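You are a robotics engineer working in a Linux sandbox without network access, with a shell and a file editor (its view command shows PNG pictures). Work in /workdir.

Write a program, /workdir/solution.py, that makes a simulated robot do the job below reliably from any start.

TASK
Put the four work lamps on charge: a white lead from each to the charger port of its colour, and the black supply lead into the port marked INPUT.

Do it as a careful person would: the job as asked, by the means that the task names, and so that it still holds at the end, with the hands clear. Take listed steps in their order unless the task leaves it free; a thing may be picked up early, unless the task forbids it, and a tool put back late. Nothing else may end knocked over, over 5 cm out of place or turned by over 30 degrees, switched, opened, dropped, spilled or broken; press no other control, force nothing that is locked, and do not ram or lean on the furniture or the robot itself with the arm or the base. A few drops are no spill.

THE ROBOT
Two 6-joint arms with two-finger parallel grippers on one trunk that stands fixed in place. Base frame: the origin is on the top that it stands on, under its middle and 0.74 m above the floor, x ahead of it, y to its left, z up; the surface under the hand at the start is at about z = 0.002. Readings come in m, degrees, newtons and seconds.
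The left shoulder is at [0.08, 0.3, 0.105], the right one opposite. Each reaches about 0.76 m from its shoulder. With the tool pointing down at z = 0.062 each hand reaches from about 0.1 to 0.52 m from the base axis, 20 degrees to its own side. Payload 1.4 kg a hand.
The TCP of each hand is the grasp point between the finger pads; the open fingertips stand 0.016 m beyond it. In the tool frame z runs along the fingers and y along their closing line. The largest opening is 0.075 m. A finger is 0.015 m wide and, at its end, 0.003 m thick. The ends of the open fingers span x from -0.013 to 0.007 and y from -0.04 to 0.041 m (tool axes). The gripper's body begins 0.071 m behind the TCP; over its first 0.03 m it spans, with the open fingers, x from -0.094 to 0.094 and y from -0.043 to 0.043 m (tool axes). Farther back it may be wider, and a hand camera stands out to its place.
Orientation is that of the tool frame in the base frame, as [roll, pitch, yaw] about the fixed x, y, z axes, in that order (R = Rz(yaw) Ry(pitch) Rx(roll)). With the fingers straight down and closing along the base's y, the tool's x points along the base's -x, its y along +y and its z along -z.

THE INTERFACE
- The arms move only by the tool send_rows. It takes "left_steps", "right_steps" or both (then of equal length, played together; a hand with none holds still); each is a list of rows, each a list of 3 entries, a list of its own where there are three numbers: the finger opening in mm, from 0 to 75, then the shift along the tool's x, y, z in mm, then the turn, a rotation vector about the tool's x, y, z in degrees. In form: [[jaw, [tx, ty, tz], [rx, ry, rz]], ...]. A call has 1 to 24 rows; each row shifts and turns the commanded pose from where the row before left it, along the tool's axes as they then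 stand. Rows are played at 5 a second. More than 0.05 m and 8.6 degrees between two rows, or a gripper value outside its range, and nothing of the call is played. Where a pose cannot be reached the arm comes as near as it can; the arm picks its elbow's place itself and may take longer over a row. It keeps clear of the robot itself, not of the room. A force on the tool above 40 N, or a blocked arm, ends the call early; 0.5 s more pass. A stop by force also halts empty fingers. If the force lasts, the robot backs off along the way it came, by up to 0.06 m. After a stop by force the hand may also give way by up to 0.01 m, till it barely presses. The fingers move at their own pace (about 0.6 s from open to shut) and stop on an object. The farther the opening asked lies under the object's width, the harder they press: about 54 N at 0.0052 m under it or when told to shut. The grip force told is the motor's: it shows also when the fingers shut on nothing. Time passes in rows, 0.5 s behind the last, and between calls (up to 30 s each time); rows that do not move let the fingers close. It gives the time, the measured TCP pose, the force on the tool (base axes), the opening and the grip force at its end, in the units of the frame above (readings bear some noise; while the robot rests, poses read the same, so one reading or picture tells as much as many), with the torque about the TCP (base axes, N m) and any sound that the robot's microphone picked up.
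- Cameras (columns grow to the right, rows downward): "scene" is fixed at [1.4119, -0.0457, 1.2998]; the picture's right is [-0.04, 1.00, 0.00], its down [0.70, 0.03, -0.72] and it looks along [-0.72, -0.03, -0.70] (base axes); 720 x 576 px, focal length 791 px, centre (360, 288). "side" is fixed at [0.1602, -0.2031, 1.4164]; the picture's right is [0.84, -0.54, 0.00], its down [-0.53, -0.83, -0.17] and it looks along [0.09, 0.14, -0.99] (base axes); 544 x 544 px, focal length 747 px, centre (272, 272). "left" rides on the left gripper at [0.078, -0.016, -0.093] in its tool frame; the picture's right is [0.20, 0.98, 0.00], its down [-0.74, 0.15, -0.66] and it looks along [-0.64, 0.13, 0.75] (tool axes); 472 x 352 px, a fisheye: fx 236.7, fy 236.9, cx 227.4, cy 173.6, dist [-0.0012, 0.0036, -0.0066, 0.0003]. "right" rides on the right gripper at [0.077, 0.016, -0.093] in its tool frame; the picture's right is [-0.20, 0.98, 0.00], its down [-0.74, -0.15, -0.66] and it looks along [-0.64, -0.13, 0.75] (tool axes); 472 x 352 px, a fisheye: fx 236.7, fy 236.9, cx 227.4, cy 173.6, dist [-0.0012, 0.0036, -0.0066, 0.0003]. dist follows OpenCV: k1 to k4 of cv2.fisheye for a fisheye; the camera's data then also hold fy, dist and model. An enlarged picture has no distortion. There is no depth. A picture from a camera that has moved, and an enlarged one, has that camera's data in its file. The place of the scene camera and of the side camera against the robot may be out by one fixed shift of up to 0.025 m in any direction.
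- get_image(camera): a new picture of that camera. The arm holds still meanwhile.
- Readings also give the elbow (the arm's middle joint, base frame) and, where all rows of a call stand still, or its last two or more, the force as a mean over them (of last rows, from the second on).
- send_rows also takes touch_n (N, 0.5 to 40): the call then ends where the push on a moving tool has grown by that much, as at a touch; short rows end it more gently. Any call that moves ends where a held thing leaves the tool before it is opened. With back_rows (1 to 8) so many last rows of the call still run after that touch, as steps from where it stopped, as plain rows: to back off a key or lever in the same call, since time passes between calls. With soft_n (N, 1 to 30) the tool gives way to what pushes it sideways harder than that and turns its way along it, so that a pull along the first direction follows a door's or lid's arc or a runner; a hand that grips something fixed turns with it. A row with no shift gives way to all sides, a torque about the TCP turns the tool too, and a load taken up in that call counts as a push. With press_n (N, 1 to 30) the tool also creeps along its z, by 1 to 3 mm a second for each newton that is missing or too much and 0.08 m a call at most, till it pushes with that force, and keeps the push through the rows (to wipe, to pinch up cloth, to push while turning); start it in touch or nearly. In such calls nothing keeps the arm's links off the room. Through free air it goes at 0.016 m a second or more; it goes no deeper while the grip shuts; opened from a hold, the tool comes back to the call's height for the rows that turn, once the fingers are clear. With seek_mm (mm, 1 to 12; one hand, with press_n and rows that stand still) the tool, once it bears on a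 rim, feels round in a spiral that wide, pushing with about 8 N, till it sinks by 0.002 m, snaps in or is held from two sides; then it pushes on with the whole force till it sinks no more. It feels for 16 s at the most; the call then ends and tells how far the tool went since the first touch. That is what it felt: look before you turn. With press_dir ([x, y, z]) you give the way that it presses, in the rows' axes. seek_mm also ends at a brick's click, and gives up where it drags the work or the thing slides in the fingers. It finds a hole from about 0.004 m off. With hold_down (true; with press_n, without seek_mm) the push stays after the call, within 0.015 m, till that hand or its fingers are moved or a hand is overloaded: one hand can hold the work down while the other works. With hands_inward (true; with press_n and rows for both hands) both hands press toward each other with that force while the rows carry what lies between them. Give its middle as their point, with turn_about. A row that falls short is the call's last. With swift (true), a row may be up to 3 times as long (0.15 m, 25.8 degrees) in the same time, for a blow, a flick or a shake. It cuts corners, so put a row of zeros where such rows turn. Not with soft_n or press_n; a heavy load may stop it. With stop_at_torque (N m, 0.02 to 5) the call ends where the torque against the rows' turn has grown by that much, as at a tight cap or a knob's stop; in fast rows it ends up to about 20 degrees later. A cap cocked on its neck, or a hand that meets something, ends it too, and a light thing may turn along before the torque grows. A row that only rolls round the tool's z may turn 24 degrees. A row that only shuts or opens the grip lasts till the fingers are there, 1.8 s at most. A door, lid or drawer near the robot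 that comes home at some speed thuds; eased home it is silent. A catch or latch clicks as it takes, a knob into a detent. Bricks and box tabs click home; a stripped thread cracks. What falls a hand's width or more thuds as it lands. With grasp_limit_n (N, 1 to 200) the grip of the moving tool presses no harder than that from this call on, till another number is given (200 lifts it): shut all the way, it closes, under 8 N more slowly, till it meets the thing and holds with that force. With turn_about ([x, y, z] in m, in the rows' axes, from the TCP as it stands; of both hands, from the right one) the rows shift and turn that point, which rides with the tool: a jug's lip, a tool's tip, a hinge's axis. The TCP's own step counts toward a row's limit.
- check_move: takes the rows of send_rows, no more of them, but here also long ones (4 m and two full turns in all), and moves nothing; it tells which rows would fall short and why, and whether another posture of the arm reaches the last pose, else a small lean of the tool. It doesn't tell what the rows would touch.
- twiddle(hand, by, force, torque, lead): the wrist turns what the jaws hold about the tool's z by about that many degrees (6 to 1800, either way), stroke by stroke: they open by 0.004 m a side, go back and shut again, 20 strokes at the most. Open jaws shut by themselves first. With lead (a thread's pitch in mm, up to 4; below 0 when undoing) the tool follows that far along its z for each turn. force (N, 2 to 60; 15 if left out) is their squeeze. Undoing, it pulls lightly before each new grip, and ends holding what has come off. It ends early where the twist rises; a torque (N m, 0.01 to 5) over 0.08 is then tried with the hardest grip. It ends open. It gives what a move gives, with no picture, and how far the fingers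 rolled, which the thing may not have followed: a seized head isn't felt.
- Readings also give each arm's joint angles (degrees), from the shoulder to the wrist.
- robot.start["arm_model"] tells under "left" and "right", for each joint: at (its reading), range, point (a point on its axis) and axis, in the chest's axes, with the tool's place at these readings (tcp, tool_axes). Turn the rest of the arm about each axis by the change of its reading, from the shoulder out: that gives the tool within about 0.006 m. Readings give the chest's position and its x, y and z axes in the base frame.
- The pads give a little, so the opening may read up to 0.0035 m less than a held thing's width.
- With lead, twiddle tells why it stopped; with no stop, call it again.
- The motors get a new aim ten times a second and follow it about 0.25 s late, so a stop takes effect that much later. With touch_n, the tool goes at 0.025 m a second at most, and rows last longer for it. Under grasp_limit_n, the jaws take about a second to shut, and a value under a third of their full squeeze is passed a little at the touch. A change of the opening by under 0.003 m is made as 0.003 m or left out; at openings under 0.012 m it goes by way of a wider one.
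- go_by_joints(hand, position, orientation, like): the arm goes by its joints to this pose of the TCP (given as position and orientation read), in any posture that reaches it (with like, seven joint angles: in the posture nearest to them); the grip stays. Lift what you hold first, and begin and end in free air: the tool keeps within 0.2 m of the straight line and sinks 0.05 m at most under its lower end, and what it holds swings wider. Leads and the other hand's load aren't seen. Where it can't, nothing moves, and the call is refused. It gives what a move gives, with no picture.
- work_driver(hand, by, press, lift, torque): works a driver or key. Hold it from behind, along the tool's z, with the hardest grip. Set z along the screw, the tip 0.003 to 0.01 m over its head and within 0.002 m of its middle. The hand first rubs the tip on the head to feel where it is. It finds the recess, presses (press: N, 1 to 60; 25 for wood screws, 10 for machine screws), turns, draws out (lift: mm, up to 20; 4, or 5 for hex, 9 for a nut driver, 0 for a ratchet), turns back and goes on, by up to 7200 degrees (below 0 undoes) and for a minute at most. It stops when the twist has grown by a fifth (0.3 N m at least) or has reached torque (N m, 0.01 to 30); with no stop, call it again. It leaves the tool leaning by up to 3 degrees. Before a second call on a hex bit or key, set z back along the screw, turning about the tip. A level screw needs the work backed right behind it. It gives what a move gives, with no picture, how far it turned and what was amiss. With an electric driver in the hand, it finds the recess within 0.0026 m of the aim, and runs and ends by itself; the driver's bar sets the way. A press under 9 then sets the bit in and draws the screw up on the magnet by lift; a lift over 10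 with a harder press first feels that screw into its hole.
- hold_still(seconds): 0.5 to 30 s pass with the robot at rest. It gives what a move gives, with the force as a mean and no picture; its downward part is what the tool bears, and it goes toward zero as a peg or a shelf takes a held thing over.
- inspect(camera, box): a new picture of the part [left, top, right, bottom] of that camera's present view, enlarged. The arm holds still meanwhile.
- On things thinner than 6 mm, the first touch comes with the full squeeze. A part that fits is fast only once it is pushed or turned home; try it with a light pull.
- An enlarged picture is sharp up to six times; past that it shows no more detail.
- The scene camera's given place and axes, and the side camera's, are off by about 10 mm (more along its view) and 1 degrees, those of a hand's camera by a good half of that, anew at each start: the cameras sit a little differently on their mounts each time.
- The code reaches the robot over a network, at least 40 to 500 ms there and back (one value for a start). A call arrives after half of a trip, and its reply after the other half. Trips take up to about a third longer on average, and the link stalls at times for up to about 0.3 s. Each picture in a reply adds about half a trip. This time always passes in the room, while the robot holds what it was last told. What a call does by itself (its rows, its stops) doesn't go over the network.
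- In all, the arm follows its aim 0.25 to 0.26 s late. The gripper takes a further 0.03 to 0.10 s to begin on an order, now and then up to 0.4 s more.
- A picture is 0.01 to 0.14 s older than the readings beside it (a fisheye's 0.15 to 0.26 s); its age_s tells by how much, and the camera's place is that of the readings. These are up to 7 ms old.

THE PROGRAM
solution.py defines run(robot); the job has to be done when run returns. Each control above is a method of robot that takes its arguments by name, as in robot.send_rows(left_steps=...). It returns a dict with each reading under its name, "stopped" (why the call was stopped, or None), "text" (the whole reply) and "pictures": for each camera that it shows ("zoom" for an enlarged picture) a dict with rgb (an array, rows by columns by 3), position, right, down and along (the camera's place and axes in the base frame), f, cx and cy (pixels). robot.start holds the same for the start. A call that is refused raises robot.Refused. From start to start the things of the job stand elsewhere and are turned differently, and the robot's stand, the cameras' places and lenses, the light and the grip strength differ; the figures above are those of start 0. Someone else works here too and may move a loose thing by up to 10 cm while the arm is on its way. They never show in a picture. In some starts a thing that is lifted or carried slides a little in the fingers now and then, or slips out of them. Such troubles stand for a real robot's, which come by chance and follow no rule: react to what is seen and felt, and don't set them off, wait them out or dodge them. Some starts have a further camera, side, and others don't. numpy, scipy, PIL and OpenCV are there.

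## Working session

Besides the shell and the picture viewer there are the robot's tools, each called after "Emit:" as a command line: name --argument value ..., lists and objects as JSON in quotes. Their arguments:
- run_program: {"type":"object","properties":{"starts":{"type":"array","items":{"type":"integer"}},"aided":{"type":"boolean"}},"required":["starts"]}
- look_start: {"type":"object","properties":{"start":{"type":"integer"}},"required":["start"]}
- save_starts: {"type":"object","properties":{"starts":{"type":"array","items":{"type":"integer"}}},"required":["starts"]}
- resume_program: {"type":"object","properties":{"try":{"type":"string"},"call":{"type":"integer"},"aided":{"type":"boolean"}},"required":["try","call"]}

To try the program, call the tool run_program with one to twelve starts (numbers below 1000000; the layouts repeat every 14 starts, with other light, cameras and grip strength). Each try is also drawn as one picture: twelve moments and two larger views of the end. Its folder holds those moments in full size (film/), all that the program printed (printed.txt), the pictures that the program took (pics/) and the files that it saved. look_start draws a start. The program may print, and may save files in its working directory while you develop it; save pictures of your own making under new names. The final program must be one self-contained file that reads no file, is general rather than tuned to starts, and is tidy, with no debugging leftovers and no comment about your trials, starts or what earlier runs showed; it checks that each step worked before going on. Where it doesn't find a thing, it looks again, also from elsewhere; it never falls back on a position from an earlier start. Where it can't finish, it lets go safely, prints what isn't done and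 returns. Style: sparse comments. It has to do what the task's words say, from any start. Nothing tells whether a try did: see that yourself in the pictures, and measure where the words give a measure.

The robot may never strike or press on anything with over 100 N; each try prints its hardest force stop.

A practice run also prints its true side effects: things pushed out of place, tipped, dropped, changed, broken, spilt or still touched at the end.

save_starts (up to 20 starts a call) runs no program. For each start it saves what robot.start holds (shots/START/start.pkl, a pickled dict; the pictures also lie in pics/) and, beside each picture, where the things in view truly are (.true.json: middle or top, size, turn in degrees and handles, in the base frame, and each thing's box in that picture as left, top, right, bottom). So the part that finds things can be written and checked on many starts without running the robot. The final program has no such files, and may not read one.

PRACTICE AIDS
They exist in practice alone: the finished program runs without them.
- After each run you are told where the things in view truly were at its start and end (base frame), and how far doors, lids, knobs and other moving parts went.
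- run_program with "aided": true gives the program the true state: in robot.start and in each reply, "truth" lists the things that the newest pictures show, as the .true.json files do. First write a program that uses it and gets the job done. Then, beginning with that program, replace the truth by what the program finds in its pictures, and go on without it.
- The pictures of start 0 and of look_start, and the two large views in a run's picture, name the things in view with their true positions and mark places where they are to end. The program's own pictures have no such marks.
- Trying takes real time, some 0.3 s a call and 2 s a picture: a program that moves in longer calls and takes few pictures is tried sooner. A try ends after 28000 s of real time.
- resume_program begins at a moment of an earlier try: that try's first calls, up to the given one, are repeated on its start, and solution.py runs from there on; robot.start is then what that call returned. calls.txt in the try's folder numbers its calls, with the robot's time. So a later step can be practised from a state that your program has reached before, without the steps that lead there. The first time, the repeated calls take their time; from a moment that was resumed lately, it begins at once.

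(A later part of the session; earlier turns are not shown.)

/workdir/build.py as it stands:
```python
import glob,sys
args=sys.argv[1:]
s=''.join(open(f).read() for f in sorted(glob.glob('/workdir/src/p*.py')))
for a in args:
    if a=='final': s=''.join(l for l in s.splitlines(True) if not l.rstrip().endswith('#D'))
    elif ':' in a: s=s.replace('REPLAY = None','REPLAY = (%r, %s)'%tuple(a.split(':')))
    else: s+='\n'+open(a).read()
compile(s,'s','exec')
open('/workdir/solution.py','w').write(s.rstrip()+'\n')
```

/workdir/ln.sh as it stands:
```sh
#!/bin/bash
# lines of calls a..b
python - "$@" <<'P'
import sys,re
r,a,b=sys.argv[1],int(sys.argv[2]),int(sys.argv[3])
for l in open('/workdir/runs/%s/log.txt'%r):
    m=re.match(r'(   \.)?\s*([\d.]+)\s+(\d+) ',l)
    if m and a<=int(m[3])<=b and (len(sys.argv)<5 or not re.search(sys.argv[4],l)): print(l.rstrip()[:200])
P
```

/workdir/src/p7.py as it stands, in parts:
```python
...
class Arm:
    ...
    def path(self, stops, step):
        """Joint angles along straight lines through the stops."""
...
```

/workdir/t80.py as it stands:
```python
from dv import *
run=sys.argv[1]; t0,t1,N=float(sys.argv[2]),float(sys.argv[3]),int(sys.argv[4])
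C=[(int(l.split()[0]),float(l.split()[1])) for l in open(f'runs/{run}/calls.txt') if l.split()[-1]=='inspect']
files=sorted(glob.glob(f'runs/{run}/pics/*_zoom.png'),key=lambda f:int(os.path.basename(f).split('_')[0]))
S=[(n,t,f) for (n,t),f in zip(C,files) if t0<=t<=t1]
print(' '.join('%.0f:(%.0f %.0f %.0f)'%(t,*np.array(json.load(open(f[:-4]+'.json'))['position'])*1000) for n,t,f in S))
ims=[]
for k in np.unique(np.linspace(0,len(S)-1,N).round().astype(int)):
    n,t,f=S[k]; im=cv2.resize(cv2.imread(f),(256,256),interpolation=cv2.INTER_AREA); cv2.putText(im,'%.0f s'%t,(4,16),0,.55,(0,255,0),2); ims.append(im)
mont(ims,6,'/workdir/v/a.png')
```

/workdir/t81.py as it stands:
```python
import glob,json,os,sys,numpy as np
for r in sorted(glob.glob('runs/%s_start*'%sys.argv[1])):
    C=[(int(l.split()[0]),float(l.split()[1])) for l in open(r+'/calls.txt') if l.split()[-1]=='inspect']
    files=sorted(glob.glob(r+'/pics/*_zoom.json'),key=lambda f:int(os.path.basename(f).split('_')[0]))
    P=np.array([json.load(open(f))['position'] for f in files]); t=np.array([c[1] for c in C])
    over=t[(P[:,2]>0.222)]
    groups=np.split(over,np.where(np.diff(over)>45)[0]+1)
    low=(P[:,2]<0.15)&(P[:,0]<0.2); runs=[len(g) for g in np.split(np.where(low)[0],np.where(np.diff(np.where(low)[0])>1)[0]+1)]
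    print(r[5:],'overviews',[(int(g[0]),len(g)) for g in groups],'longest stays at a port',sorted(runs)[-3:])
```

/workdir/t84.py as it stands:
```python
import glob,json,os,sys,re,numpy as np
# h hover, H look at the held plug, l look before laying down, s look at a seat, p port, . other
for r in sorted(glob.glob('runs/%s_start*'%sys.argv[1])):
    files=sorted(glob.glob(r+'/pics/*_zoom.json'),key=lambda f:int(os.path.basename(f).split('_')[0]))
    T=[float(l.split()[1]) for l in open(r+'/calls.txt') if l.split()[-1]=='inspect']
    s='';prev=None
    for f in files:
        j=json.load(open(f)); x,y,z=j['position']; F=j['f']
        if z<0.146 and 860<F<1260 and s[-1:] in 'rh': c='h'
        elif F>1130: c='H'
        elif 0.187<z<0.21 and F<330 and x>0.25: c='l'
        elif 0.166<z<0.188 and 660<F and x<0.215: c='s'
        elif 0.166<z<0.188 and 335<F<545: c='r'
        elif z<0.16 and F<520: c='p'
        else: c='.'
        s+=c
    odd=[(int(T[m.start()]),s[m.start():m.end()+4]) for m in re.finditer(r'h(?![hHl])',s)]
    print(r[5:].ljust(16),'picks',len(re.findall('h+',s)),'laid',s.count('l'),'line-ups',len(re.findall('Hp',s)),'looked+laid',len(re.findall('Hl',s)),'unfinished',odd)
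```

```bash
cd /workdir && ./ln.sh 041_start122 483 515 " pic " | cut -c1-175; grep -c STOPPED runs/03[2-9]*/log.txt runs/04*/log.txt | grep -v ":0"; python t80.py 041_start122 700 735 12 >/dev/null
```

```text
   . 704.0 484 move right [ 260.77 -180.74   31.93] err [-0.47 -0.36  0.19] [ 0.23 -0.22  0.02  0.09  0.45  0.04] [-13.68  -3.29   7.94  -7.5  -23.01 -14.4 ]
   . 706.4 486 move right [ 259.1 -179.9   32.2] err [-0.1  -0.8   0.22] [ 0.07 -0.61  0.35 -0.29  0.47  0.24] [-0.13 -1.63  1.67 -1.71 -0.64  0.39]
   . 706.4 487 tip [ 0.29  0.48 -0.24  5.15  0.46  0.04] F [-3.7  0.1 -1.1] site [ 202.77 -117.3    53.88] [ 0.43 -1.44  2.68]
   . 708.8 490 tip [ 0.31  0.44 -0.24  5.21  0.5   0.16] F [5.2 1.7 0. ] site [ 199.68 -117.03   54.91] [ 0.41 -0.78  2.77]
 708.8 490 push 8 [0. 0. 0.] [5.21 0.5  0.16] [5.2 1.7 0. ]
   . 711.0 493 tip [ 0.24  0.45 -0.24  5.25  0.35  0.17] F [11.2  1.5 -0.6] site [ 199.01 -117.24   54.8 ] [ 0.34 -0.57  2.86]
 711.0 493 push 11 [0. 0. 0.] [5.25 0.35 0.17] [11.2  1.5 -0.6]
   . 713.2 496 tip [ 0.26  0.43 -0.23  5.29  0.36  0.13] F [12.1  0.2 -1.6] site [ 198.34 -117.22   55.33] [ 0.34 -0.39  2.84]
 713.2 496 push 14 [0. 0. 0.] [5.29 0.36 0.13] [12.1  0.2 -1.6]
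   . 715.4 499 tip [ 0.29 -0.17 -0.32  7.69  0.42  0.5 ] F [12.8  2.3 -1.7] site [ 197.91 -117.25   55.17] [ 0.36 -0.38  2.92]
 715.4 499 push 17 [0. 0. 0.] [7.69 0.42 0.5 ] [12.8  2.3 -1.7]
   . 717.7 502 tip [ 0.27 -0.46 -0.31  8.85  0.42  1.04] F [16.5  1.5 -2. ] site [ 196.03 -117.46   55.07] [0.32 0.02 2.91]
 717.7 502 push 17 [0. 0. 0.] [8.85 0.42 1.04] [16.5  1.5 -2. ]
   . 719.9 505 tip [ 0.24 -0.49 -0.35  8.85  0.37  1.07] F [22.3  2.2 -3. ] site [ 195.26 -117.59   55.07] [0.28 0.19 2.94]
 719.9 505 push 20 [0. 0. 0.] [8.85 0.37 1.07] [22.3  2.2 -3. ]
 722.4 507 STOPPED right stopped in row 3 (right hand): the arm was blocked (hand on something outside); the commanded pose is now the measured one [] [ 2.2  0.4 -0.1] 0.0088
   . 722.4 508 tip [ 0.28 -0.43 -0.39  8.81  0.42  1.43] F [ 2.2  0.4 -0.1] site [ 201.11 -116.75   54.59] [ 0.39 -1.05  2.71]
 722.4 508 push 23 [0. 0. 0.] [8.81 0.42 1.43] [ 2.2  0.4 -0.1]
   . 728.5 510 move right [ 266.81 -179.11   32.05] err [-6.51  0.41  0.37] [ 0.45 -0.15  0.42  0.8  -0.47 -0.18] [ 12.88   6.84 -11.14   8.52  22.99  12.95]
   . 730.4 511 move right [ 260.3 -178.7   82. ] err [-3.5  -0.8   2.22] [ 0.15 -0.65  0.27  0.57 -0.07 -0.06] [-0.   -3.26 -8.06 11.32  0.   -0.  ]
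   . 733.0 513 move right [ 262.94 -177.73   82.  ] err [-0.74  0.93  1.82] [ 0.19 -0.19 -0.23  0.32 -0.15 -0.1 ] [ 0.95 -2.82  2.97 -5.28  2.02  1.87]
   . 733.0 514 trim right [-0.8  -1.7   0.01] -0.404
 733.0 515 seated red port 9.23 0.685 1
 733.0 515 SERVE green lamp
runs/032_start100/log.txt:11
runs/032_start101/log.txt:1
runs/032_start105/log.txt:1
runs/032_start108/log.txt:4
runs/033_start115/log.txt:1
runs/033_start117/log.txt:2
runs/033_start122/log.txt:1
runs/034_start116/log.txt:2
runs/034_start125/log.txt:1
runs/034_start127/log.txt:1
runs/034_start130/log.txt:1
runs/034_start133/log.txt:2
runs/041_start116/log.txt:1
runs/041_start122/log.txt:1
runs/041_start123/log.txt:1
```

View /workdir/v/a.png

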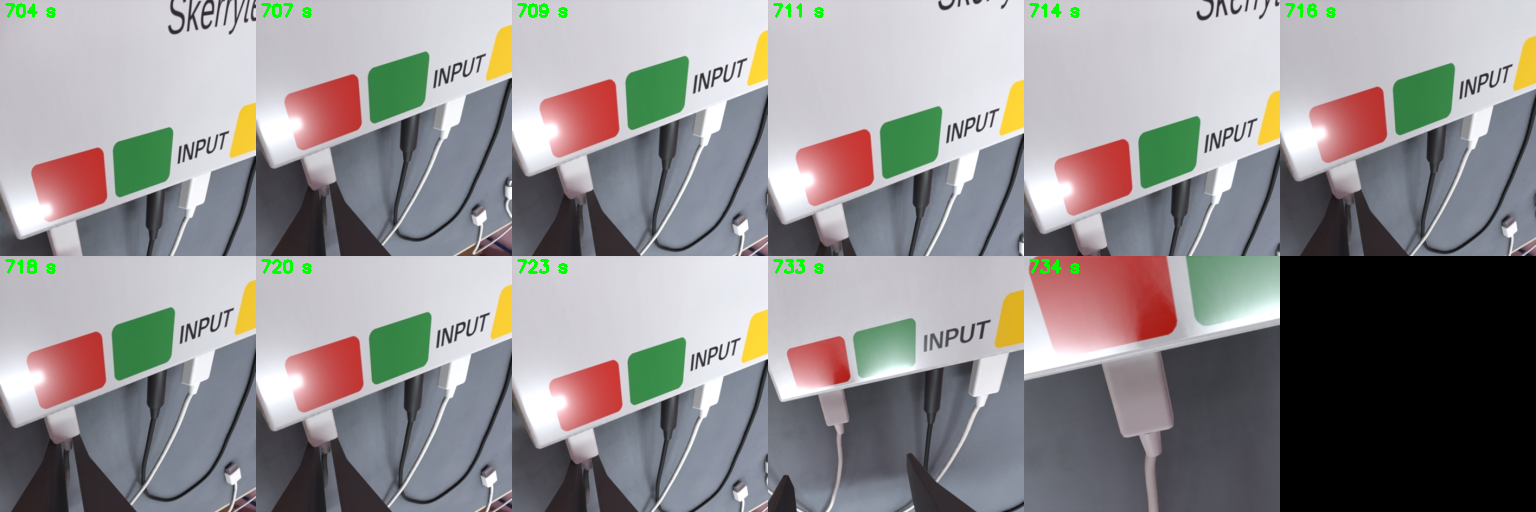

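```bash
cd /workdir && python build.py final && cp solution.py old/solution_final_042.py && cp -r src old/src_c11b && diff old/solution_final_035.py solution.py; awk 'length>120' solution.py | wc -l; grep -n -E "#D|log\(|open\(|pickle|truth|REPLAY" solution.py; python -m pyflakes solution.py 2>/dev/null; python -c "import ast;ast.parse(open('solution.py').read());print('ok')"
```

```text
1515a1516,1519
>         if arm.pose[2, 3] - grip[2, 3] > 5 * MM:  # a finger stands on the plug
>             arm.move(shift(z=14 * MM) @ grip, step=0.008, free=False)
>             arm.grip(SHAPES[plug.kind].width / MM + 7)
>             arm.move(shift(z=-5 * MM) @ grip, step=0.008, free=False)
1725a1730
>         clear = port.plug_at(depth - 9) @ inv(BEHIND[0])
1732c1737
<         arm.move(port.plug_at(depth - 3) @ inv(BEHIND[0]), step=0.008, free=False)
---
>         arm.move(clear, step=0.008, free=False)
0
272:        self.tone = np.log(self.rgb.mean(2) + 12)
344:    shades = [cv2.GaussianBlur(np.log(view.rgb.mean(2) + 10), (0, 0), 2.5) for view, _ in shots]
484:    colour = np.log(view.sample(uv) + 12)
723:    for _, guess in top.sweep([np.log(top.rgb.min(2) + 25)], np.radians(np.arange(-48, 49, 4)), score, 0.04)[:6]:
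784:    tone, seen = np.log(top.rgb.min(2) + 12), ndimage.binary_erosion(top.seen, iterations=4)[::2, ::2]
826:    red, green, blue = np.moveaxis(np.log(cv2.blur(top.rgb, (3, 3)) + 5), -1, 0)
ok
```

Emit:
run_program --starts '[164,165,166,167,168,169,170,171,172,173,174,177]'

```text
start 164: the program ran to its end; ended at 1085 s after 766 calls; force stops 0; side effects: none; picture: runs/042_start164/film.png
truly, at the start (base frame, m): white lead middle [0.426, -0.427, 0.004]; white flat plug middle [0.353, -0.346, 0.007], turned 56.0 degrees; white round plug middle [0.323, -0.39, 0.007], turned 56.0 degrees; white lead middle [0.426, -0.218, 0.004]; white flat plug middle [0.321, -0.247, 0.007], turned 120.0 degrees; white round plug middle [0.347, -0.294, 0.007], turned 120.0 degrees; white lead middle [0.501, 0.108, 0.0]; white flat plug middle [0.418, 0.038, 0.007], turned 116.0 degrees; white round plug middle [0.395, 0.086, 0.007], turned 116.0 degrees; white lead middle [0.421, 0.134, 0.006]; white flat plug middle [0.315, 0.093, 0.007], turned 82.0 degrees; white round plug middle [0.322, 0.147, 0.007], turned 82.0 degrees; black supply lead middle [0.348, -0.047, 0.004]; black round plug middle [0.308, -0.154, 0.007], turned 82.0 degrees; lantern deck middle [0.382, 0.468, 0.028], turned 82.0 degrees; yellow work lamp middle [0.212, -0.267, 0.028], turned 88.0 degrees
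truly, at the end (base frame, m): white lead middle [0.331, -0.281, 0.014]; white flat plug middle [0.234, -0.179, 0.028], turned 90.0 degrees; white round plug middle [0.233, -0.379, 0.028], turned 90.0 degrees; white lead middle [0.333, -0.177, 0.013]; white flat plug middle [0.234, -0.083, 0.028], turned 90.0 degrees; white round plug middle [0.233, -0.267, 0.028], turned 90.0 degrees; white lead middle [0.322, 0.074, 0.014]; white flat plug middle [0.234, -0.051, 0.028], turned 90.0 degrees; white round plug middle [0.233, 0.197, 0.028], turned 90.0 degrees; white lead middle [0.325, -0.023, 0.016]; white flat plug middle [0.234, -0.147, 0.028], turned 90.0 degrees; white round plug middle [0.233, 0.087, 0.028], turned 90.0 degrees; black supply lead middle [0.322, -0.038, 0.008]; black round plug middle [0.233, -0.115, 0.028], turned 90.0 degrees; lantern deck middle [0.382, 0.468, 0.028], turned 82.0 degrees; led board middle [0.211, 0.382, 0.043], turned 90.0 degrees

start 165: the program ran to its end; ended at 1073 s after 794 calls; force stops 0; side effects: none; picture: runs/042_start165/film.png
truly, at the start (base frame, m): white lead middle [0.433, -0.331, 0.004]; white flat plug middle [0.324, -0.346, 0.007], turned 112.0 degrees; white round plug middle [0.344, -0.396, 0.007], turned 112.0 degrees; white lead middle [0.409, -0.21, 0.004]; white flat plug middle [0.303, -0.182, 0.007], turned 89.0 degrees; white round plug middle [0.302, -0.236, 0.007], turned 89.0 degrees; white lead middle [0.485, 0.078, 0.003]; white flat plug middle [0.379, 0.05, 0.007], turned 91.0 degrees; white round plug middle [0.378, 0.104, 0.007], turned 91.0 degrees; white lead middle [0.393, 0.275, 0.004]; white flat plug middle [0.316, 0.197, 0.007], turned 121.0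 degrees; white round plug middle [0.288, 0.243, 0.007], turned 121.0 degrees; black supply lead middle [0.34, -0.041, 0.004]; black round plug middle [0.281, -0.133, 0.007], turned 83.0 degrees; lantern deck middle [0.382, 0.468, 0.028], turned 82.0 degrees; led board middle [0.211, 0.382, 0.043], turned 90.0 degrees
truly, at the end (base frame, m): white lead middle [0.332, -0.277, 0.013]; white flat plug middle [0.234, -0.179, 0.028], turned 90.0 degrees; white round plug middle [0.233, -0.373, 0.027], turned 91.0 degrees; white lead middle [0.335, -0.17, 0.013]; white flat plug middle [0.234, -0.083, 0.028], turned 90.0 degrees; white round plug middle [0.233, -0.254, 0.028], turned 91.0 degrees; white lead middle [0.323, -0.025, 0.015]; white flat plug middle [0.234, -0.147, 0.028], turned 90.0 degrees; white round plug middle [0.233, 0.1, 0.028], turned 89.0 degrees; white lead middle [0.323, 0.073, 0.015]; white flat plug middle [0.234, -0.051, 0.028], turned 90.0 degrees; white round plug middle [0.233, 0.197, 0.028], turned 89.0 degrees; black supply lead middle [0.322, -0.036, 0.007]; black round plug middle [0.233, -0.115, 0.028], turned 90.0 degrees; lantern deck middle [0.382, 0.468, 0.028], turned 82.0 degrees; led board middle [0.211, 0.382, 0.043], turned 90.0 degrees

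start 166: the program ran to its end; ended at 846 s after 738 calls; force stops 0; side effects: none; picture: runs/042_start166/film.png
truly, at the start (base frame, m): white lead middle [0.467, -0.361, 0.004]; white flat plug middle [0.359, -0.351, 0.007], turned 99.0 degrees; white round plug middle [0.367, -0.404, 0.007], turned 99.0 degrees; white lead middle [0.451, -0.24, 0.004]; white flat plug middle [0.348, -0.204, 0.007], turned 85.0 degrees; white round plug middle [0.343, -0.258, 0.007], turned 85.0 degrees; white lead middle [0.46, 0.005, 0.004]; white flat plug middle [0.352, -0.008, 0.007], turned 83.0 degrees; white round plug middle [0.358, 0.046, 0.007], turned 83.0 degrees; white lead middle [0.46, 0.17, 0.004]; white flat plug middle [0.351, 0.158, 0.007], turned 82.0 degrees; white round plug middle [0.359, 0.212, 0.007], turned 82.0 degrees; black supply lead middle [0.34, -0.03, 0.005]; black round plug middle [0.274, -0.091, 0.007], turned 94.0 degrees; lantern deck middle [0.382, 0.468, 0.028], turned 82.0 degrees; led board middle [0.211, 0.382, 0.043], turned 90.0 degrees
truly, at the end (base frame, m): white lead middle [0.331, -0.281, 0.014]; white flat plug middle [0.234, -0.179, 0.028], turned 91.0 degrees; white round plug middle [0.233, -0.384, 0.028], turned 91.0 degrees; white lead middle [0.335, -0.168, 0.013]; white flat plug middle [0.234, -0.083, 0.028], turned 89.0 degrees; white round plug middle [0.233, -0.252, 0.028], turned 90.0 degrees; white lead middle [0.325, -0.027, 0.014]; white flat plug middle [0.234, -0.147, 0.027], turned 91.0 degrees; white round plug middle [0.233, 0.09, 0.028], turned 89.0 degrees; white lead middle [0.319, 0.079, 0.014]; white flat plug middle [0.234, -0.051, 0.028], turned 90.0 degrees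; white round plug middle [0.233, 0.208, 0.028], turned 90.0 degrees; black supply lead middle [0.318, -0.053, 0.009]; black round plug middle [0.233, -0.115, 0.027], turned 90.0 degrees; lantern deck middle [0.382, 0.468, 0.028], turned 82.0 degrees; led board middle [0.211, 0.382, 0.043], turned 90.0 degrees

start 167: the program ran to its end; ended at 853 s after 774 calls; force stops 0; side effects: none; picture: runs/042_start167/film.png
truly, at the start (base frame, m): white lead middle [0.43, -0.339, 0.004]; white flat plug middle [0.324, -0.363, 0.007], turned 117.0 degrees; white round plug middle [0.348, -0.411, 0.007], turned 117.0 degrees; white lead middle [0.426, -0.222, 0.004]; white flat plug middle [0.325, -0.182, 0.007], turned 83.0 degrees; white round plug middle [0.318, -0.236, 0.007], turned 83.0 degrees; white lead middle [0.489, -0.002, 0.003]; white flat plug middle [0.387, 0.036, 0.007], turned 55.0 degrees; white round plug middle [0.418, 0.081, 0.007], turned 55.0 degrees; white lead middle [0.437, 0.243, 0.004]; white flat plug middle [0.349, 0.178, 0.007], turned 112.0 degrees; white round plug middle [0.329, 0.229, 0.007], turned 112.0 degrees; black supply lead middle [0.344, -0.029, 0.004]; black round plug middle [0.287, -0.099, 0.007], turned 85.0 degrees; lantern deck middle [0.382, 0.468, 0.028], turned 82.0 degrees; yellow work lamp middle [0.215, -0.265, 0.028], turned 88.0 degrees
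truly, at the end (base frame, m): white lead middle [0.331, -0.281, 0.014]; white flat plug middle [0.234, -0.179, 0.028], turned 90.0 degrees; white round plug middle [0.233, -0.38, 0.028], turned 91.0 degrees; white lead middle [0.333, -0.176, 0.013]; white flat plug middle [0.234, -0.083, 0.028], turned 90.0 degrees; white round plug middle [0.233, -0.265, 0.028], turned 90.0 degrees; white lead middle [0.322, -0.021, 0.016]; white flat plug middle [0.234, -0.147, 0.028], turned 90.0 degrees; white round plug middle [0.233, 0.105, 0.028], turned 90.0 degrees; white lead middle [0.322, 0.074, 0.014]; white flat plug middle [0.234, -0.051, 0.028], turned 90.0 degrees; white round plug middle [0.233, 0.201, 0.028], turned 89.0 degrees; black supply lead middle [0.322, -0.042, 0.007]; black round plug middle [0.233, -0.115, 0.027], turned 90.0 degrees; lantern deck middle [0.382, 0.468, 0.028], turned 82.0 degrees; led board middle [0.211, 0.382, 0.043], turned 90.0 degrees

start 168: the program ran to its end; ended at 939 s after 808 calls; force stops 0; side effects: none; picture: runs/042_start168/film.png
truly, at the start (base frame, m): white lead middle [0.456, -0.433, 0.003]; white flat plug middle [0.363, -0.376, 0.007], turned 73.0 degrees; white round plug middle [0.347, -0.427, 0.007], turned 73.0 degrees; white lead middle [0.434, -0.193, 0.004]; white flat plug middle [0.33, -0.228, 0.007], turned 123.0 degrees; white round plug middle [0.359, -0.274, 0.007], turned 123.0 degrees; white lead middle [0.42, 0.056, 0.004]; white flat plug middle [0.313, 0.078, 0.007], turned 64.0 degrees; white round plug middle [0.336, 0.127, 0.007], turned 64.0 degrees; white lead middle [0.491, 0.221, 0.002]; white flat plug middle [0.387, 0.188, 0.007], turned 93.0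 degrees; white round plug middle [0.384, 0.242, 0.007], turned 93.0 degrees; black supply lead middle [0.353, -0.018, 0.004]; black round plug middle [0.308, -0.081, 0.007], turned 92.0 degrees; lantern deck middle [0.382, 0.468, 0.028], turned 82.0 degrees; yellow work lamp middle [0.205, -0.259, 0.028], turned 95.0 degrees
truly, at the end (base frame, m): white lead middle [0.331, -0.28, 0.013]; white flat plug middle [0.234, -0.179, 0.027], turned 91.0 degrees; white round plug middle [0.233, -0.382, 0.027], turned 91.0 degrees; white lead middle [0.334, -0.173, 0.013]; white flat plug middle [0.234, -0.083, 0.028], turned 90.0 degrees; white round plug middle [0.233, -0.259, 0.028], turned 90.0 degrees; white lead middle [0.325, -0.028, 0.015]; white flat plug middle [0.234, -0.147, 0.028], turned 90.0 degrees; white round plug middle [0.233, 0.089, 0.027], turned 90.0 degrees; white lead middle [0.321, 0.077, 0.014]; white flat plug middle [0.234, -0.051, 0.028], turned 90.0 degrees; white round plug middle [0.233, 0.202, 0.028], turned 90.0 degrees; black supply lead middle [0.321, -0.047, 0.008]; black round plug middle [0.233, -0.115, 0.028], turned 91.0 degrees; lantern deck middle [0.382, 0.468, 0.028], turned 82.0 degrees; led board middle [0.211, 0.382, 0.043], turned 90.0 degrees

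start 169: the program ran to its end; ended at 901 s after 734 calls; force stops 0; side effects: none; picture: runs/042_start169/film.png
truly, at the start (base frame, m): white lead middle [0.456, -0.355, 0.004]; white flat plug middle [0.348, -0.374, 0.007], turned 115.0 degrees; white round plug middle [0.37, -0.423, 0.007], turned 115.0 degrees; white lead middle [0.411, -0.257, 0.004]; white flat plug middle [0.303, -0.268, 0.007], turned 110.0 degrees; white round plug middle [0.321, -0.319, 0.007], turned 110.0 degrees; white lead middle [0.502, 0.06, 0.001]; white flat plug middle [0.395, 0.037, 0.007], turned 88.0 degrees; white round plug middle [0.397, 0.091, 0.007], turned 88.0 degrees; white lead middle [0.395, 0.246, 0.004]; white flat plug middle [0.3, 0.193, 0.007], turned 105.0 degrees; white round plug middle [0.286, 0.245, 0.007], turned 105.0 degrees; black supply lead middle [0.353, -0.036, 0.004]; black round plug middle [0.321, -0.144, 0.007], turned 91.0 degrees; lantern deck middle [0.382, 0.468, 0.028], turned 82.0 degrees; yellow work lamp middle [0.208, -0.271, 0.028], turned 95.0 degrees
truly, at the end (base frame, m): white lead middle [0.33, -0.285, 0.014]; white flat plug middle [0.234, -0.179, 0.028], turned 90.0 degrees; white round plug middle [0.233, -0.387, 0.028], turned 91.0 degrees; white lead middle [0.333, -0.179, 0.014]; white flat plug middle [0.234, -0.083, 0.028], turned 90.0 degrees; white round plug middle [0.233, -0.271, 0.028], turned 90.0 degrees; white lead middle [0.325, -0.027, 0.014]; white flat plug middle [0.234, -0.147, 0.028], turned 90.0 degrees; white round plug middle [0.234, 0.091, 0.027], turned 89.0 degrees; white lead middle [0.323, 0.072, 0.014]; white flat plug middle [0.234, -0.051, 0.028], turned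 90.0 degrees; white round plug middle [0.233, 0.194, 0.028], turned 90.0 degrees; black supply lead middle [0.322, -0.035, 0.008]; black round plug middle [0.233, -0.115, 0.028], turned 91.0 degrees; lantern deck middle [0.382, 0.468, 0.028], turned 82.0 degrees; led board middle [0.211, 0.382, 0.043], turned 90.0 degrees

start 170: the program ran to its end; ended at 844 s after 827 calls; force stops 0; side effects: none; picture: runs/042_start170/film.png
truly, at the start (base frame, m): white lead middle [0.391, -0.332, 0.004]; white flat plug middle [0.283, -0.324, 0.007], turned 100.0 degrees; white round plug middle [0.292, -0.377, 0.007], turned 100.0 degrees; white lead middle [0.434, -0.149, 0.004]; white flat plug middle [0.326, -0.164, 0.007], turned 112.0 degrees; white round plug middle [0.346, -0.214, 0.007], turned 112.0 degrees; white lead middle [0.455, 0.071, 0.004]; white flat plug middle [0.351, 0.04, 0.007], turned 92.0 degrees; white round plug middle [0.348, 0.094, 0.007], turned 92.0 degrees; white lead middle [0.382, 0.21, 0.004]; white flat plug middle [0.273, 0.203, 0.007], turned 79.0 degrees; white round plug middle [0.283, 0.256, 0.007], turned 79.0 degrees; black supply lead middle [0.348, -0.025, 0.004]; black round plug middle [0.295, -0.095, 0.007], turned 96.0 degrees; lantern deck middle [0.382, 0.468, 0.028], turned 82.0 degrees; yellow work lamp middle [0.207, -0.249, 0.028], turned 87.0 degrees
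truly, at the end (base frame, m): white lead middle [0.332, -0.279, 0.014]; white flat plug middle [0.234, -0.179, 0.028], turned 90.0 degrees; white round plug middle [0.233, -0.377, 0.028], turned 90.0 degrees; white lead middle [0.335, -0.164, 0.013]; white flat plug middle [0.234, -0.083, 0.028], turned 89.0 degrees; white round plug middle [0.233, -0.248, 0.028], turned 91.0 degrees; white lead middle [0.323, -0.024, 0.016]; white flat plug middle [0.234, -0.147, 0.028], turned 91.0 degrees; white round plug middle [0.233, 0.102, 0.028], turned 89.0 degrees; white lead middle [0.32, 0.078, 0.014]; white flat plug middle [0.234, -0.051, 0.028], turned 90.0 degrees; white round plug middle [0.233, 0.208, 0.028], turned 90.0 degrees; black supply lead middle [0.321, -0.046, 0.008]; black round plug middle [0.233, -0.115, 0.028], turned 91.0 degrees; lantern deck middle [0.382, 0.468, 0.028], turned 82.0 degrees; yellow work lamp middle [0.185, -0.248, 0.028], turned 90.0 degrees

start 171: the program ran to its end; ended at 818 s after 832 calls; force stops 0; side effects: none; picture: runs/042_start171/film.png
truly, at the start (base frame, m): white lead middle [0.425, -0.378, 0.004]; white flat plug middle [0.316, -0.371, 0.007], turned 101.0 degrees; white round plug middle [0.326, -0.424, 0.007], turned 101.0 degrees; white lead middle [0.408, -0.273, 0.004]; white flat plug middle [0.3, -0.26, 0.007], turned 97.0 degrees; white round plug middle [0.306, -0.313, 0.007], turned 97.0 degrees; white lead middle [0.43, 0.058, 0.004]; white flat plug middle [0.321, 0.054, 0.007], turned 78.0 degrees; white round plug middle [0.332, 0.107, 0.007], turned 78.0 degrees; white lead middle [0.41, 0.198, 0.004]; white flat plug middle [0.3, 0.196, 0.007], turned 77.0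 degrees; white round plug middle [0.313, 0.248, 0.007], turned 77.0 degrees; black supply lead middle [0.358, -0.017, 0.004]; black round plug middle [0.326, -0.086, 0.007], turned 91.0 degrees; lantern deck middle [0.382, 0.468, 0.028], turned 82.0 degrees; led board middle [0.211, 0.382, 0.043], turned 90.0 degrees
truly, at the end (base frame, m): white lead middle [0.332, -0.278, 0.014]; white flat plug middle [0.234, -0.179, 0.028], turned 90.0 degrees; white round plug middle [0.233, -0.375, 0.028], turned 91.0 degrees; white lead middle [0.333, -0.175, 0.013]; white flat plug middle [0.234, -0.083, 0.027], turned 90.0 degrees; white round plug middle [0.233, -0.269, 0.028], turned 91.0 degrees; white lead middle [0.322, -0.021, 0.014]; white flat plug middle [0.234, -0.147, 0.028], turned 90.0 degrees; white round plug middle [0.233, 0.104, 0.028], turned 89.0 degrees; white lead middle [0.317, 0.083, 0.013]; white flat plug middle [0.234, -0.051, 0.027], turned 91.0 degrees; white round plug middle [0.233, 0.217, 0.028], turned 89.0 degrees; black supply lead middle [0.321, -0.045, 0.007]; black round plug middle [0.233, -0.115, 0.028], turned 91.0 degrees; lantern deck middle [0.382, 0.468, 0.028], turned 82.0 degrees; led board middle [0.211, 0.382, 0.043], turned 90.0 degrees

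start 172: the program ran to its end; ended at 970 s after 797 calls; force stops 0; side effects: none; picture: runs/042_start172/film.png
truly, at the start (base frame, m): white lead middle [0.417, -0.486, 0.004]; white flat plug middle [0.33, -0.431, 0.007], turned 66.0 degrees; white round plug middle [0.304, -0.475, 0.007], turned 73.0 degrees; white lead middle [0.405, -0.38, 0.004]; white flat plug middle [0.326, -0.307, 0.007], turned 59.0 degrees; white round plug middle [0.299, -0.353, 0.007], turned 62.0 degrees; white lead middle [0.419, 0.008, 0.004]; white flat plug middle [0.315, -0.024, 0.007], turned 93.0 degrees; white round plug middle [0.312, 0.03, 0.007], turned 93.0 degrees; white lead middle [0.331, 0.128, 0.004]; white flat plug middle [0.241, 0.066, 0.007], turned 110.0 degrees; white round plug middle [0.222, 0.117, 0.007], turned 110.0 degrees; black supply lead middle [0.348, -0.124, 0.004]; black round plug middle [0.297, -0.184, 0.007], turned 86.0 degrees; lantern deck middle [0.382, 0.368, 0.028], turned 82.0 degrees; led board middle [0.211, 0.282, 0.043], turned 90.0 degrees
truly, at the end (base frame, m): white lead middle [0.331, -0.378, 0.014]; white flat plug middle [0.234, -0.279, 0.028], turned 90.0 degrees; white round plug middle [0.233, -0.479, 0.028], turned 91.0 degrees; white lead middle [0.333, -0.279, 0.013]; white flat plug middle [0.234, -0.183, 0.028], turned 90.0 degrees; white round plug middle [0.234, -0.371, 0.028], turned 91.0 degrees; white lead middle [0.325, -0.128, 0.015]; white flat plug middle [0.234, -0.247, 0.028], turned 90.0 degrees; white round plug middle [0.233, -0.011, 0.028], turned 90.0 degrees; white lead middle [0.319, -0.017, 0.013]; white flat plug middle [0.234, -0.151, 0.028], turned 90.0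 degrees; white round plug middle [0.233, 0.108, 0.028], turned 90.0 degrees; black supply lead middle [0.321, -0.145, 0.008]; black round plug middle [0.233, -0.215, 0.028], turned 91.0 degrees; lantern deck middle [0.382, 0.368, 0.028], turned 82.0 degrees; led board middle [0.211, 0.282, 0.043], turned 90.0 degrees

start 173: the program ran to its end; ended at 754 s after 682 calls; force stops 0; side effects: none; picture: runs/042_start173/film.png
truly, at the start (base frame, m): white lead middle [0.467, -0.339, 0.004]; white flat plug middle [0.357, -0.343, 0.007], turned 107.0 degrees; white round plug middle [0.373, -0.395, 0.007], turned 107.0 degrees; white lead middle [0.491, -0.224, 0.002]; white flat plug middle [0.399, -0.165, 0.007], turned 72.0 degrees; white round plug middle [0.382, -0.216, 0.007], turned 72.0 degrees; white lead middle [0.402, 0.011, 0.004]; white flat plug middle [0.297, -0.021, 0.007], turned 93.0 degrees; white round plug middle [0.294, 0.033, 0.007], turned 93.0 degrees; white lead middle [0.425, 0.171, 0.004]; white flat plug middle [0.318, 0.146, 0.007], turned 89.0 degrees; white round plug middle [0.319, 0.2, 0.007], turned 89.0 degrees; black supply lead middle [0.347, -0.023, 0.005]; black round plug middle [0.294, -0.085, 0.007], turned 85.0 degrees; lantern deck middle [0.382, 0.468, 0.028], turned 82.0 degrees; yellow work lamp middle [0.207, -0.263, 0.028], turned 84.0 degrees
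truly, at the end (base frame, m): white lead middle [0.331, -0.284, 0.014]; white flat plug middle [0.234, -0.179, 0.028], turned 90.0 degrees; white round plug middle [0.234, -0.386, 0.027], turned 90.0 degrees; white lead middle [0.334, -0.174, 0.012]; white flat plug middle [0.234, -0.083, 0.027], turned 89.0 degrees; white round plug middle [0.233, -0.262, 0.028], turned 90.0 degrees; white lead middle [0.323, -0.023, 0.014]; white flat plug middle [0.234, -0.147, 0.027], turned 91.0 degrees; white round plug middle [0.233, 0.098, 0.028], turned 90.0 degrees; white lead middle [0.322, 0.075, 0.014]; white flat plug middle [0.234, -0.051, 0.028], turned 90.0 degrees; white round plug middle [0.233, 0.199, 0.028], turned 90.0 degrees; black supply lead middle [0.322, -0.048, 0.008]; black round plug middle [0.234, -0.115, 0.027], turned 90.0 degrees; lantern deck middle [0.382, 0.468, 0.028], turned 82.0 degrees; led board middle [0.211, 0.382, 0.043], turned 90.0 degrees

start 174: the program ran to its end; ended at 849 s after 737 calls; force stops 0; side effects: none; picture: runs/042_start174/film.png
truly, at the start (base frame, m): white lead middle [0.465, -0.351, 0.004]; white flat plug middle [0.356, -0.327, 0.007], turned 97.0 degrees; white round plug middle [0.362, -0.381, 0.007], turned 95.0 degrees; white lead middle [0.449, -0.243, 0.004]; white flat plug middle [0.362, -0.182, 0.007], turned 69.0 degrees; white round plug middle [0.338, -0.23, 0.007], turned 74.0 degrees; white lead middle [0.395, 0.051, 0.004]; white flat plug middle [0.289, 0.076, 0.007], turned 62.0 degrees; white round plug middle [0.313, 0.124, 0.007], turned 62.0 degrees; white lead middle [0.48, 0.187, 0.003]; white flat plug middle [0.372, 0.201, 0.007], turned 68.0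 degrees; white round plug middle [0.392, 0.251, 0.007], turned 68.0 degrees; black supply lead middle [0.352, -0.035, 0.004]; black round plug middle [0.314, -0.138, 0.007], turned 98.0 degrees; lantern deck middle [0.382, 0.468, 0.028], turned 82.0 degrees; yellow work lamp middle [0.216, -0.259, 0.028], turned 92.0 degrees
truly, at the end (base frame, m): white lead middle [0.332, -0.28, 0.014]; white flat plug middle [0.234, -0.179, 0.028], turned 90.0 degrees; white round plug middle [0.233, -0.378, 0.028], turned 91.0 degrees; white lead middle [0.334, -0.173, 0.013]; white flat plug middle [0.234, -0.083, 0.028], turned 90.0 degrees; white round plug middle [0.233, -0.259, 0.028], turned 91.0 degrees; white lead middle [0.324, -0.025, 0.015]; white flat plug middle [0.234, -0.147, 0.028], turned 90.0 degrees; white round plug middle [0.233, 0.096, 0.028], turned 90.0 degrees; white lead middle [0.32, 0.079, 0.014]; white flat plug middle [0.234, -0.051, 0.028], turned 90.0 degrees; white round plug middle [0.233, 0.207, 0.028], turned 90.0 degrees; black supply lead middle [0.321, -0.039, 0.008]; black round plug middle [0.233, -0.115, 0.028], turned 89.0 degrees; lantern deck middle [0.382, 0.468, 0.028], turned 82.0 degrees; led board middle [0.211, 0.382, 0.043], turned 90.0 degrees

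start 177: the program ran to its end; ended at 886 s after 856 calls; force stops 0; side effects: none; picture: runs/042_start177/film.png
truly, at the start (base frame, m): white lead middle [0.425, -0.318, 0.004]; white flat plug middle [0.316, -0.332, 0.007], turned 112.0 degrees; white round plug middle [0.336, -0.382, 0.007], turned 112.0 degrees; white lead middle [0.351, -0.189, 0.004]; white flat plug middle [0.245, -0.164, 0.007], turned 91.0 degrees; white round plug middle [0.245, -0.218, 0.007], turned 91.0 degrees; white lead middle [0.423, 0.091, 0.004]; white flat plug middle [0.314, 0.077, 0.007], turned 83.0 degrees; white round plug middle [0.321, 0.131, 0.007], turned 83.0 degrees; white lead middle [0.296, 0.186, 0.004]; white flat plug middle [0.187, 0.179, 0.007], turned 79.0 degrees; white round plug middle [0.197, 0.232, 0.007], turned 79.0 degrees; black supply lead middle [0.36, -0.025, 0.004]; black round plug middle [0.334, -0.106, 0.007], turned 87.0 degrees; lantern deck middle [0.382, 0.468, 0.028], turned 82.0 degrees; led board middle [0.211, 0.382, 0.043], turned 90.0 degrees
truly, at the end (base frame, m): white lead middle [0.33, -0.285, 0.014]; white flat plug middle [0.234, -0.179, 0.028], turned 90.0 degrees; white round plug middle [0.233, -0.388, 0.028], turned 90.0 degrees; white lead middle [0.332, -0.184, 0.013]; white flat plug middle [0.234, -0.083, 0.028], turned 90.0 degrees; white round plug middle [0.234, -0.282, 0.028], turned 91.0 degrees; white lead middle [0.325, -0.029, 0.015]; white flat plug middle [0.234, -0.147, 0.028], turned 91.0 degrees; white round plug middle [0.233, 0.088, 0.028], turned 89.0 degrees; white lead middle [0.322, 0.073, 0.013]; white flat plug middle [0.234, -0.051, 0.027], turned 90.0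 degrees; white round plug middle [0.233, 0.198, 0.028], turned 89.0 degrees; black supply lead middle [0.322, -0.043, 0.007]; black round plug middle [0.233, -0.115, 0.027], turned 90.0 degrees; lantern deck middle [0.382, 0.468, 0.028], turned 82.0 degrees; led board middle [0.211, 0.382, 0.043], turned 90.0 degrees
```

```bash
cd /workdir; cmp solution.py old/solution_final_042.py && cmp solution.py runs/042_start177/solution.py && echo same; cat runs/042_start*/printed.txt | wc -c; python t81.py "042"; python t84.py "042"
```

```text
same
0
042_start164 overviews [(21, 4), (106, 13), (681, 7)] longest stays at a port [13, 16, 17]
042_start165 overviews [(22, 6), (115, 7)] longest stays at a port [14, 14, 15]
042_start166 overviews [(20, 5), (104, 7)] longest stays at a port [14, 14, 15]
042_start167 overviews [(19, 6), (101, 7)] longest stays at a port [14, 14, 16]
042_start168 overviews [(20, 6), (106, 7)] longest stays at a port [16, 16, 16]
042_start169 overviews [(20, 5), (107, 7)] longest stays at a port [15, 15, 17]
042_start170 overviews [(19, 6), (99, 7)] longest stays at a port [14, 15, 15]
042_start171 overviews [(18, 5), (95, 7)] longest stays at a port [16, 16, 17]
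042_start172 overviews [(20, 6), (112, 7)] longest stays at a port [15, 15, 15]
042_start173 overviews [(19, 7), (105, 7)] longest stays at a port [12, 12, 14]
042_start174 overviews [(19, 7), (109, 7)] longest stays at a port [15, 15, 15]
042_start177 overviews [(18, 6), (99, 8)] longest stays at a port [15, 16, 34]
042_start164     picks 13 laid 4 line-ups 9 looked+laid 0 unfinished []
042_start165     picks 12 laid 1 line-ups 9 looked+laid 0 unfinished [(482, 'h.rhl'), (655, 'h.rhH'), (820, 'h.rhH')]
042_start166     picks 11 laid 1 line-ups 9 looked+laid 0 unfinished []
042_start167     picks 10 laid 2 line-ups 9 looked+laid 0 unfinished []
042_start168     picks 13 laid 4 line-ups 9 looked+laid 0 unfinished []
042_start169     picks 13 laid 4 line-ups 9 looked+laid 0 unfinished []
042_start170     picks 10 laid 1 line-ups 9 looked+laid 0 unfinished []
042_start171     picks 12 laid 3 line-ups 9 looked+laid 0 unfinished []
042_start172     picks 12 laid 3 line-ups 9 looked+laid 0 unfinished []
042_start173     picks 9 laid 0 line-ups 9 looked+laid 0 unfinished []
042_start174     picks 11 laid 2 line-ups 9 looked+laid 0 unfinished []
042_start177     picks 13 laid 4 line-ups 11 looked+laid 0 unfinished []
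```

View /workdir/runs/042_start164/film.png

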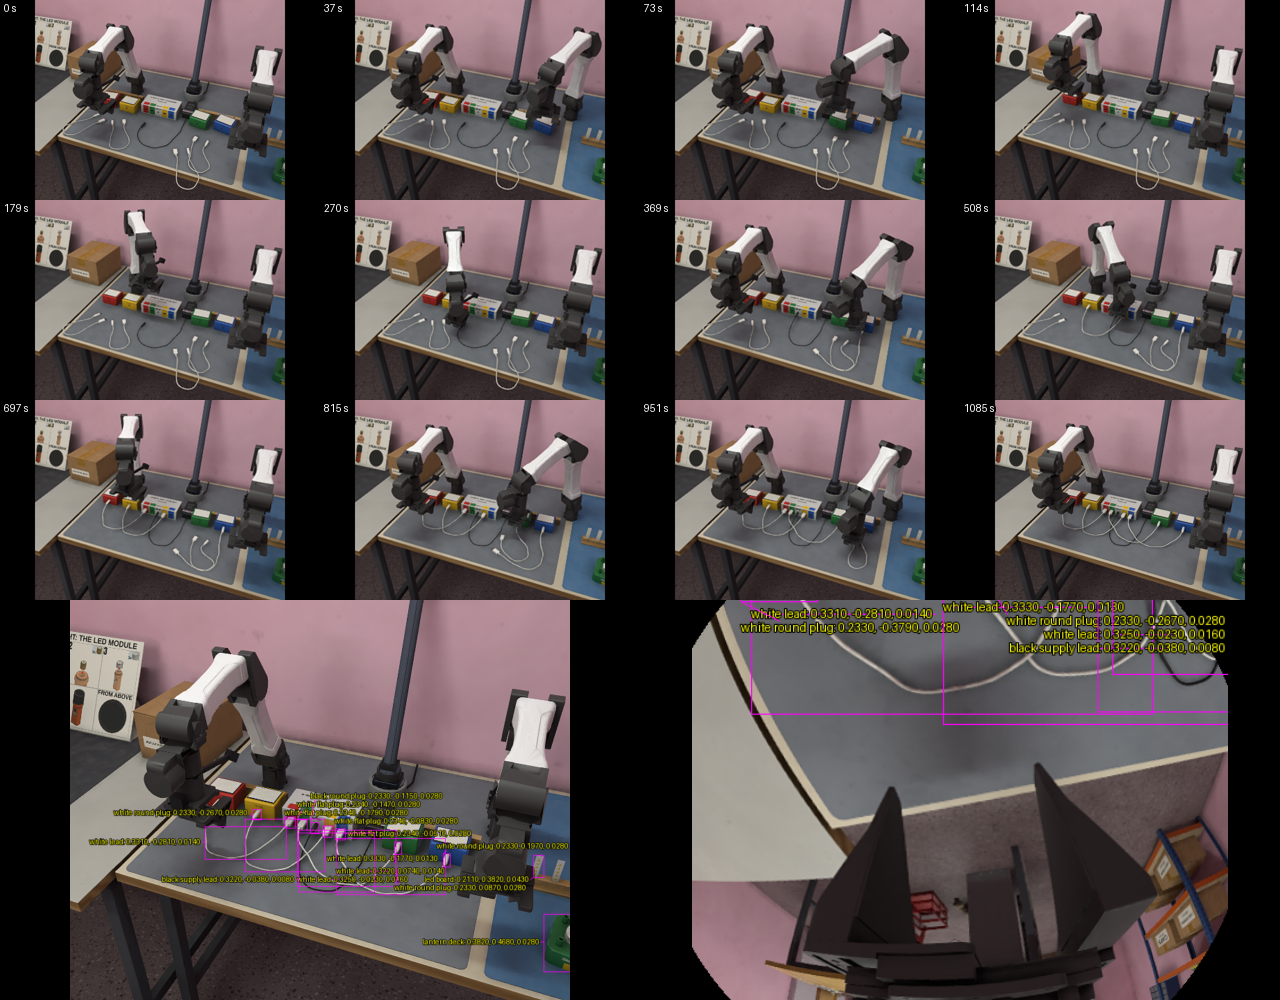

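```bash
cd /workdir && python - <<'EOF'
import glob,json,os,numpy as np
def load(r):
    files=sorted(glob.glob(r+'/pics/*_zoom.json'),key=lambda f:int(os.path.basename(f).split('_')[0]))
    T=[float(l.split()[1]) for l in open(r+'/calls.txt') if l.split()[-1]=='inspect']
    return np.array(T),np.array([json.load(open(f))['position'] for f in files])
T,P=load('runs/042_start165')
for t in (482,655,820):
    k=np.searchsorted(T,t); print(165,[(int(T[i]),(P[i]*1000).round().astype(int).tolist()) for i in range(k,k+3)])
T,P=load('runs/042_start177')
low=np.where((P[:,2]<0.15)&(P[:,0]<0.2))[0]
g=max(np.split(low,np.where(np.diff(low)>1)[0]+1),key=len); print(177,T[g[0]],T[g[-1]])
open('/tmp/span','w').write('%d %d'%(T[g[0]]-1,T[g[-1]]+12))
EOF
python t80.py 042_start177 $(cat /tmp/span) 12 | cut -c1-900; cp v/a.png v/b1.png; python t80.py 042_start164 345 372 6 >/dev/null; cp v/a.png v/b2.png; python t80.py 042_start164 655 684 6; cp v/a.png v/b3.png; python -c "
import cv2,numpy as np
ims=[cv2.imread('v/b%d.png'%k) for k in (1,2,3)]
w=max(i.shape[1] for i in ims)
cv2.imwrite('v/a.png',np.vstack([np.pad(i,((0,6),(0,w-i.shape[1]),(0,0))) for i in ims]))"
```

```text
165 [(482, [310, 56, 133]), (510, [158, 86, 197]), (513, [325, 33, 182])]
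165 [(655, [254, -355, 137]), (669, [274, -300, 202]), (679, [293, -390, 183])]
165 [(820, [271, 147, 133]), (835, [273, 120, 198]), (845, [254, 195, 181])]
177 713.0 766.1
713:(194 -68 143) 713:(194 -68 143) 715:(184 -66 137) 717:(174 -66 139) 719:(172 -67 140) 720:(170 -67 142) 722:(170 -66 145) 724:(165 -65 142) 725:(164 -64 144) 727:(163 -64 145) 728:(163 -63 146) 731:(187 -64 147) 731:(187 -64 147) 733:(181 -64 144) 735:(172 -66 144) 736:(170 -66 144) 738:(171 -68 145) 740:(171 -68 145) 741:(170 -66 144) 744:(165 -65 143) 746:(163 -64 145) 747:(163 -64 146) 749:(162 -65 146) 752:(187 -65 147) 752:(187 -65 147) 754:(181 -64 140) 755:(175 -66 141) 757:(170 -66 143) 759:(165 -66 143) 760:(164 -65 144) 762:(162 -65 145) 763:(160 -65 145) 765:(158 -65 146) 766:(157 -65 146)
656:(160 -171 141) 666:(185 -168 179) 666:(185 -168 179) 673:(158 68 194) 682:(224 -399 248)
```

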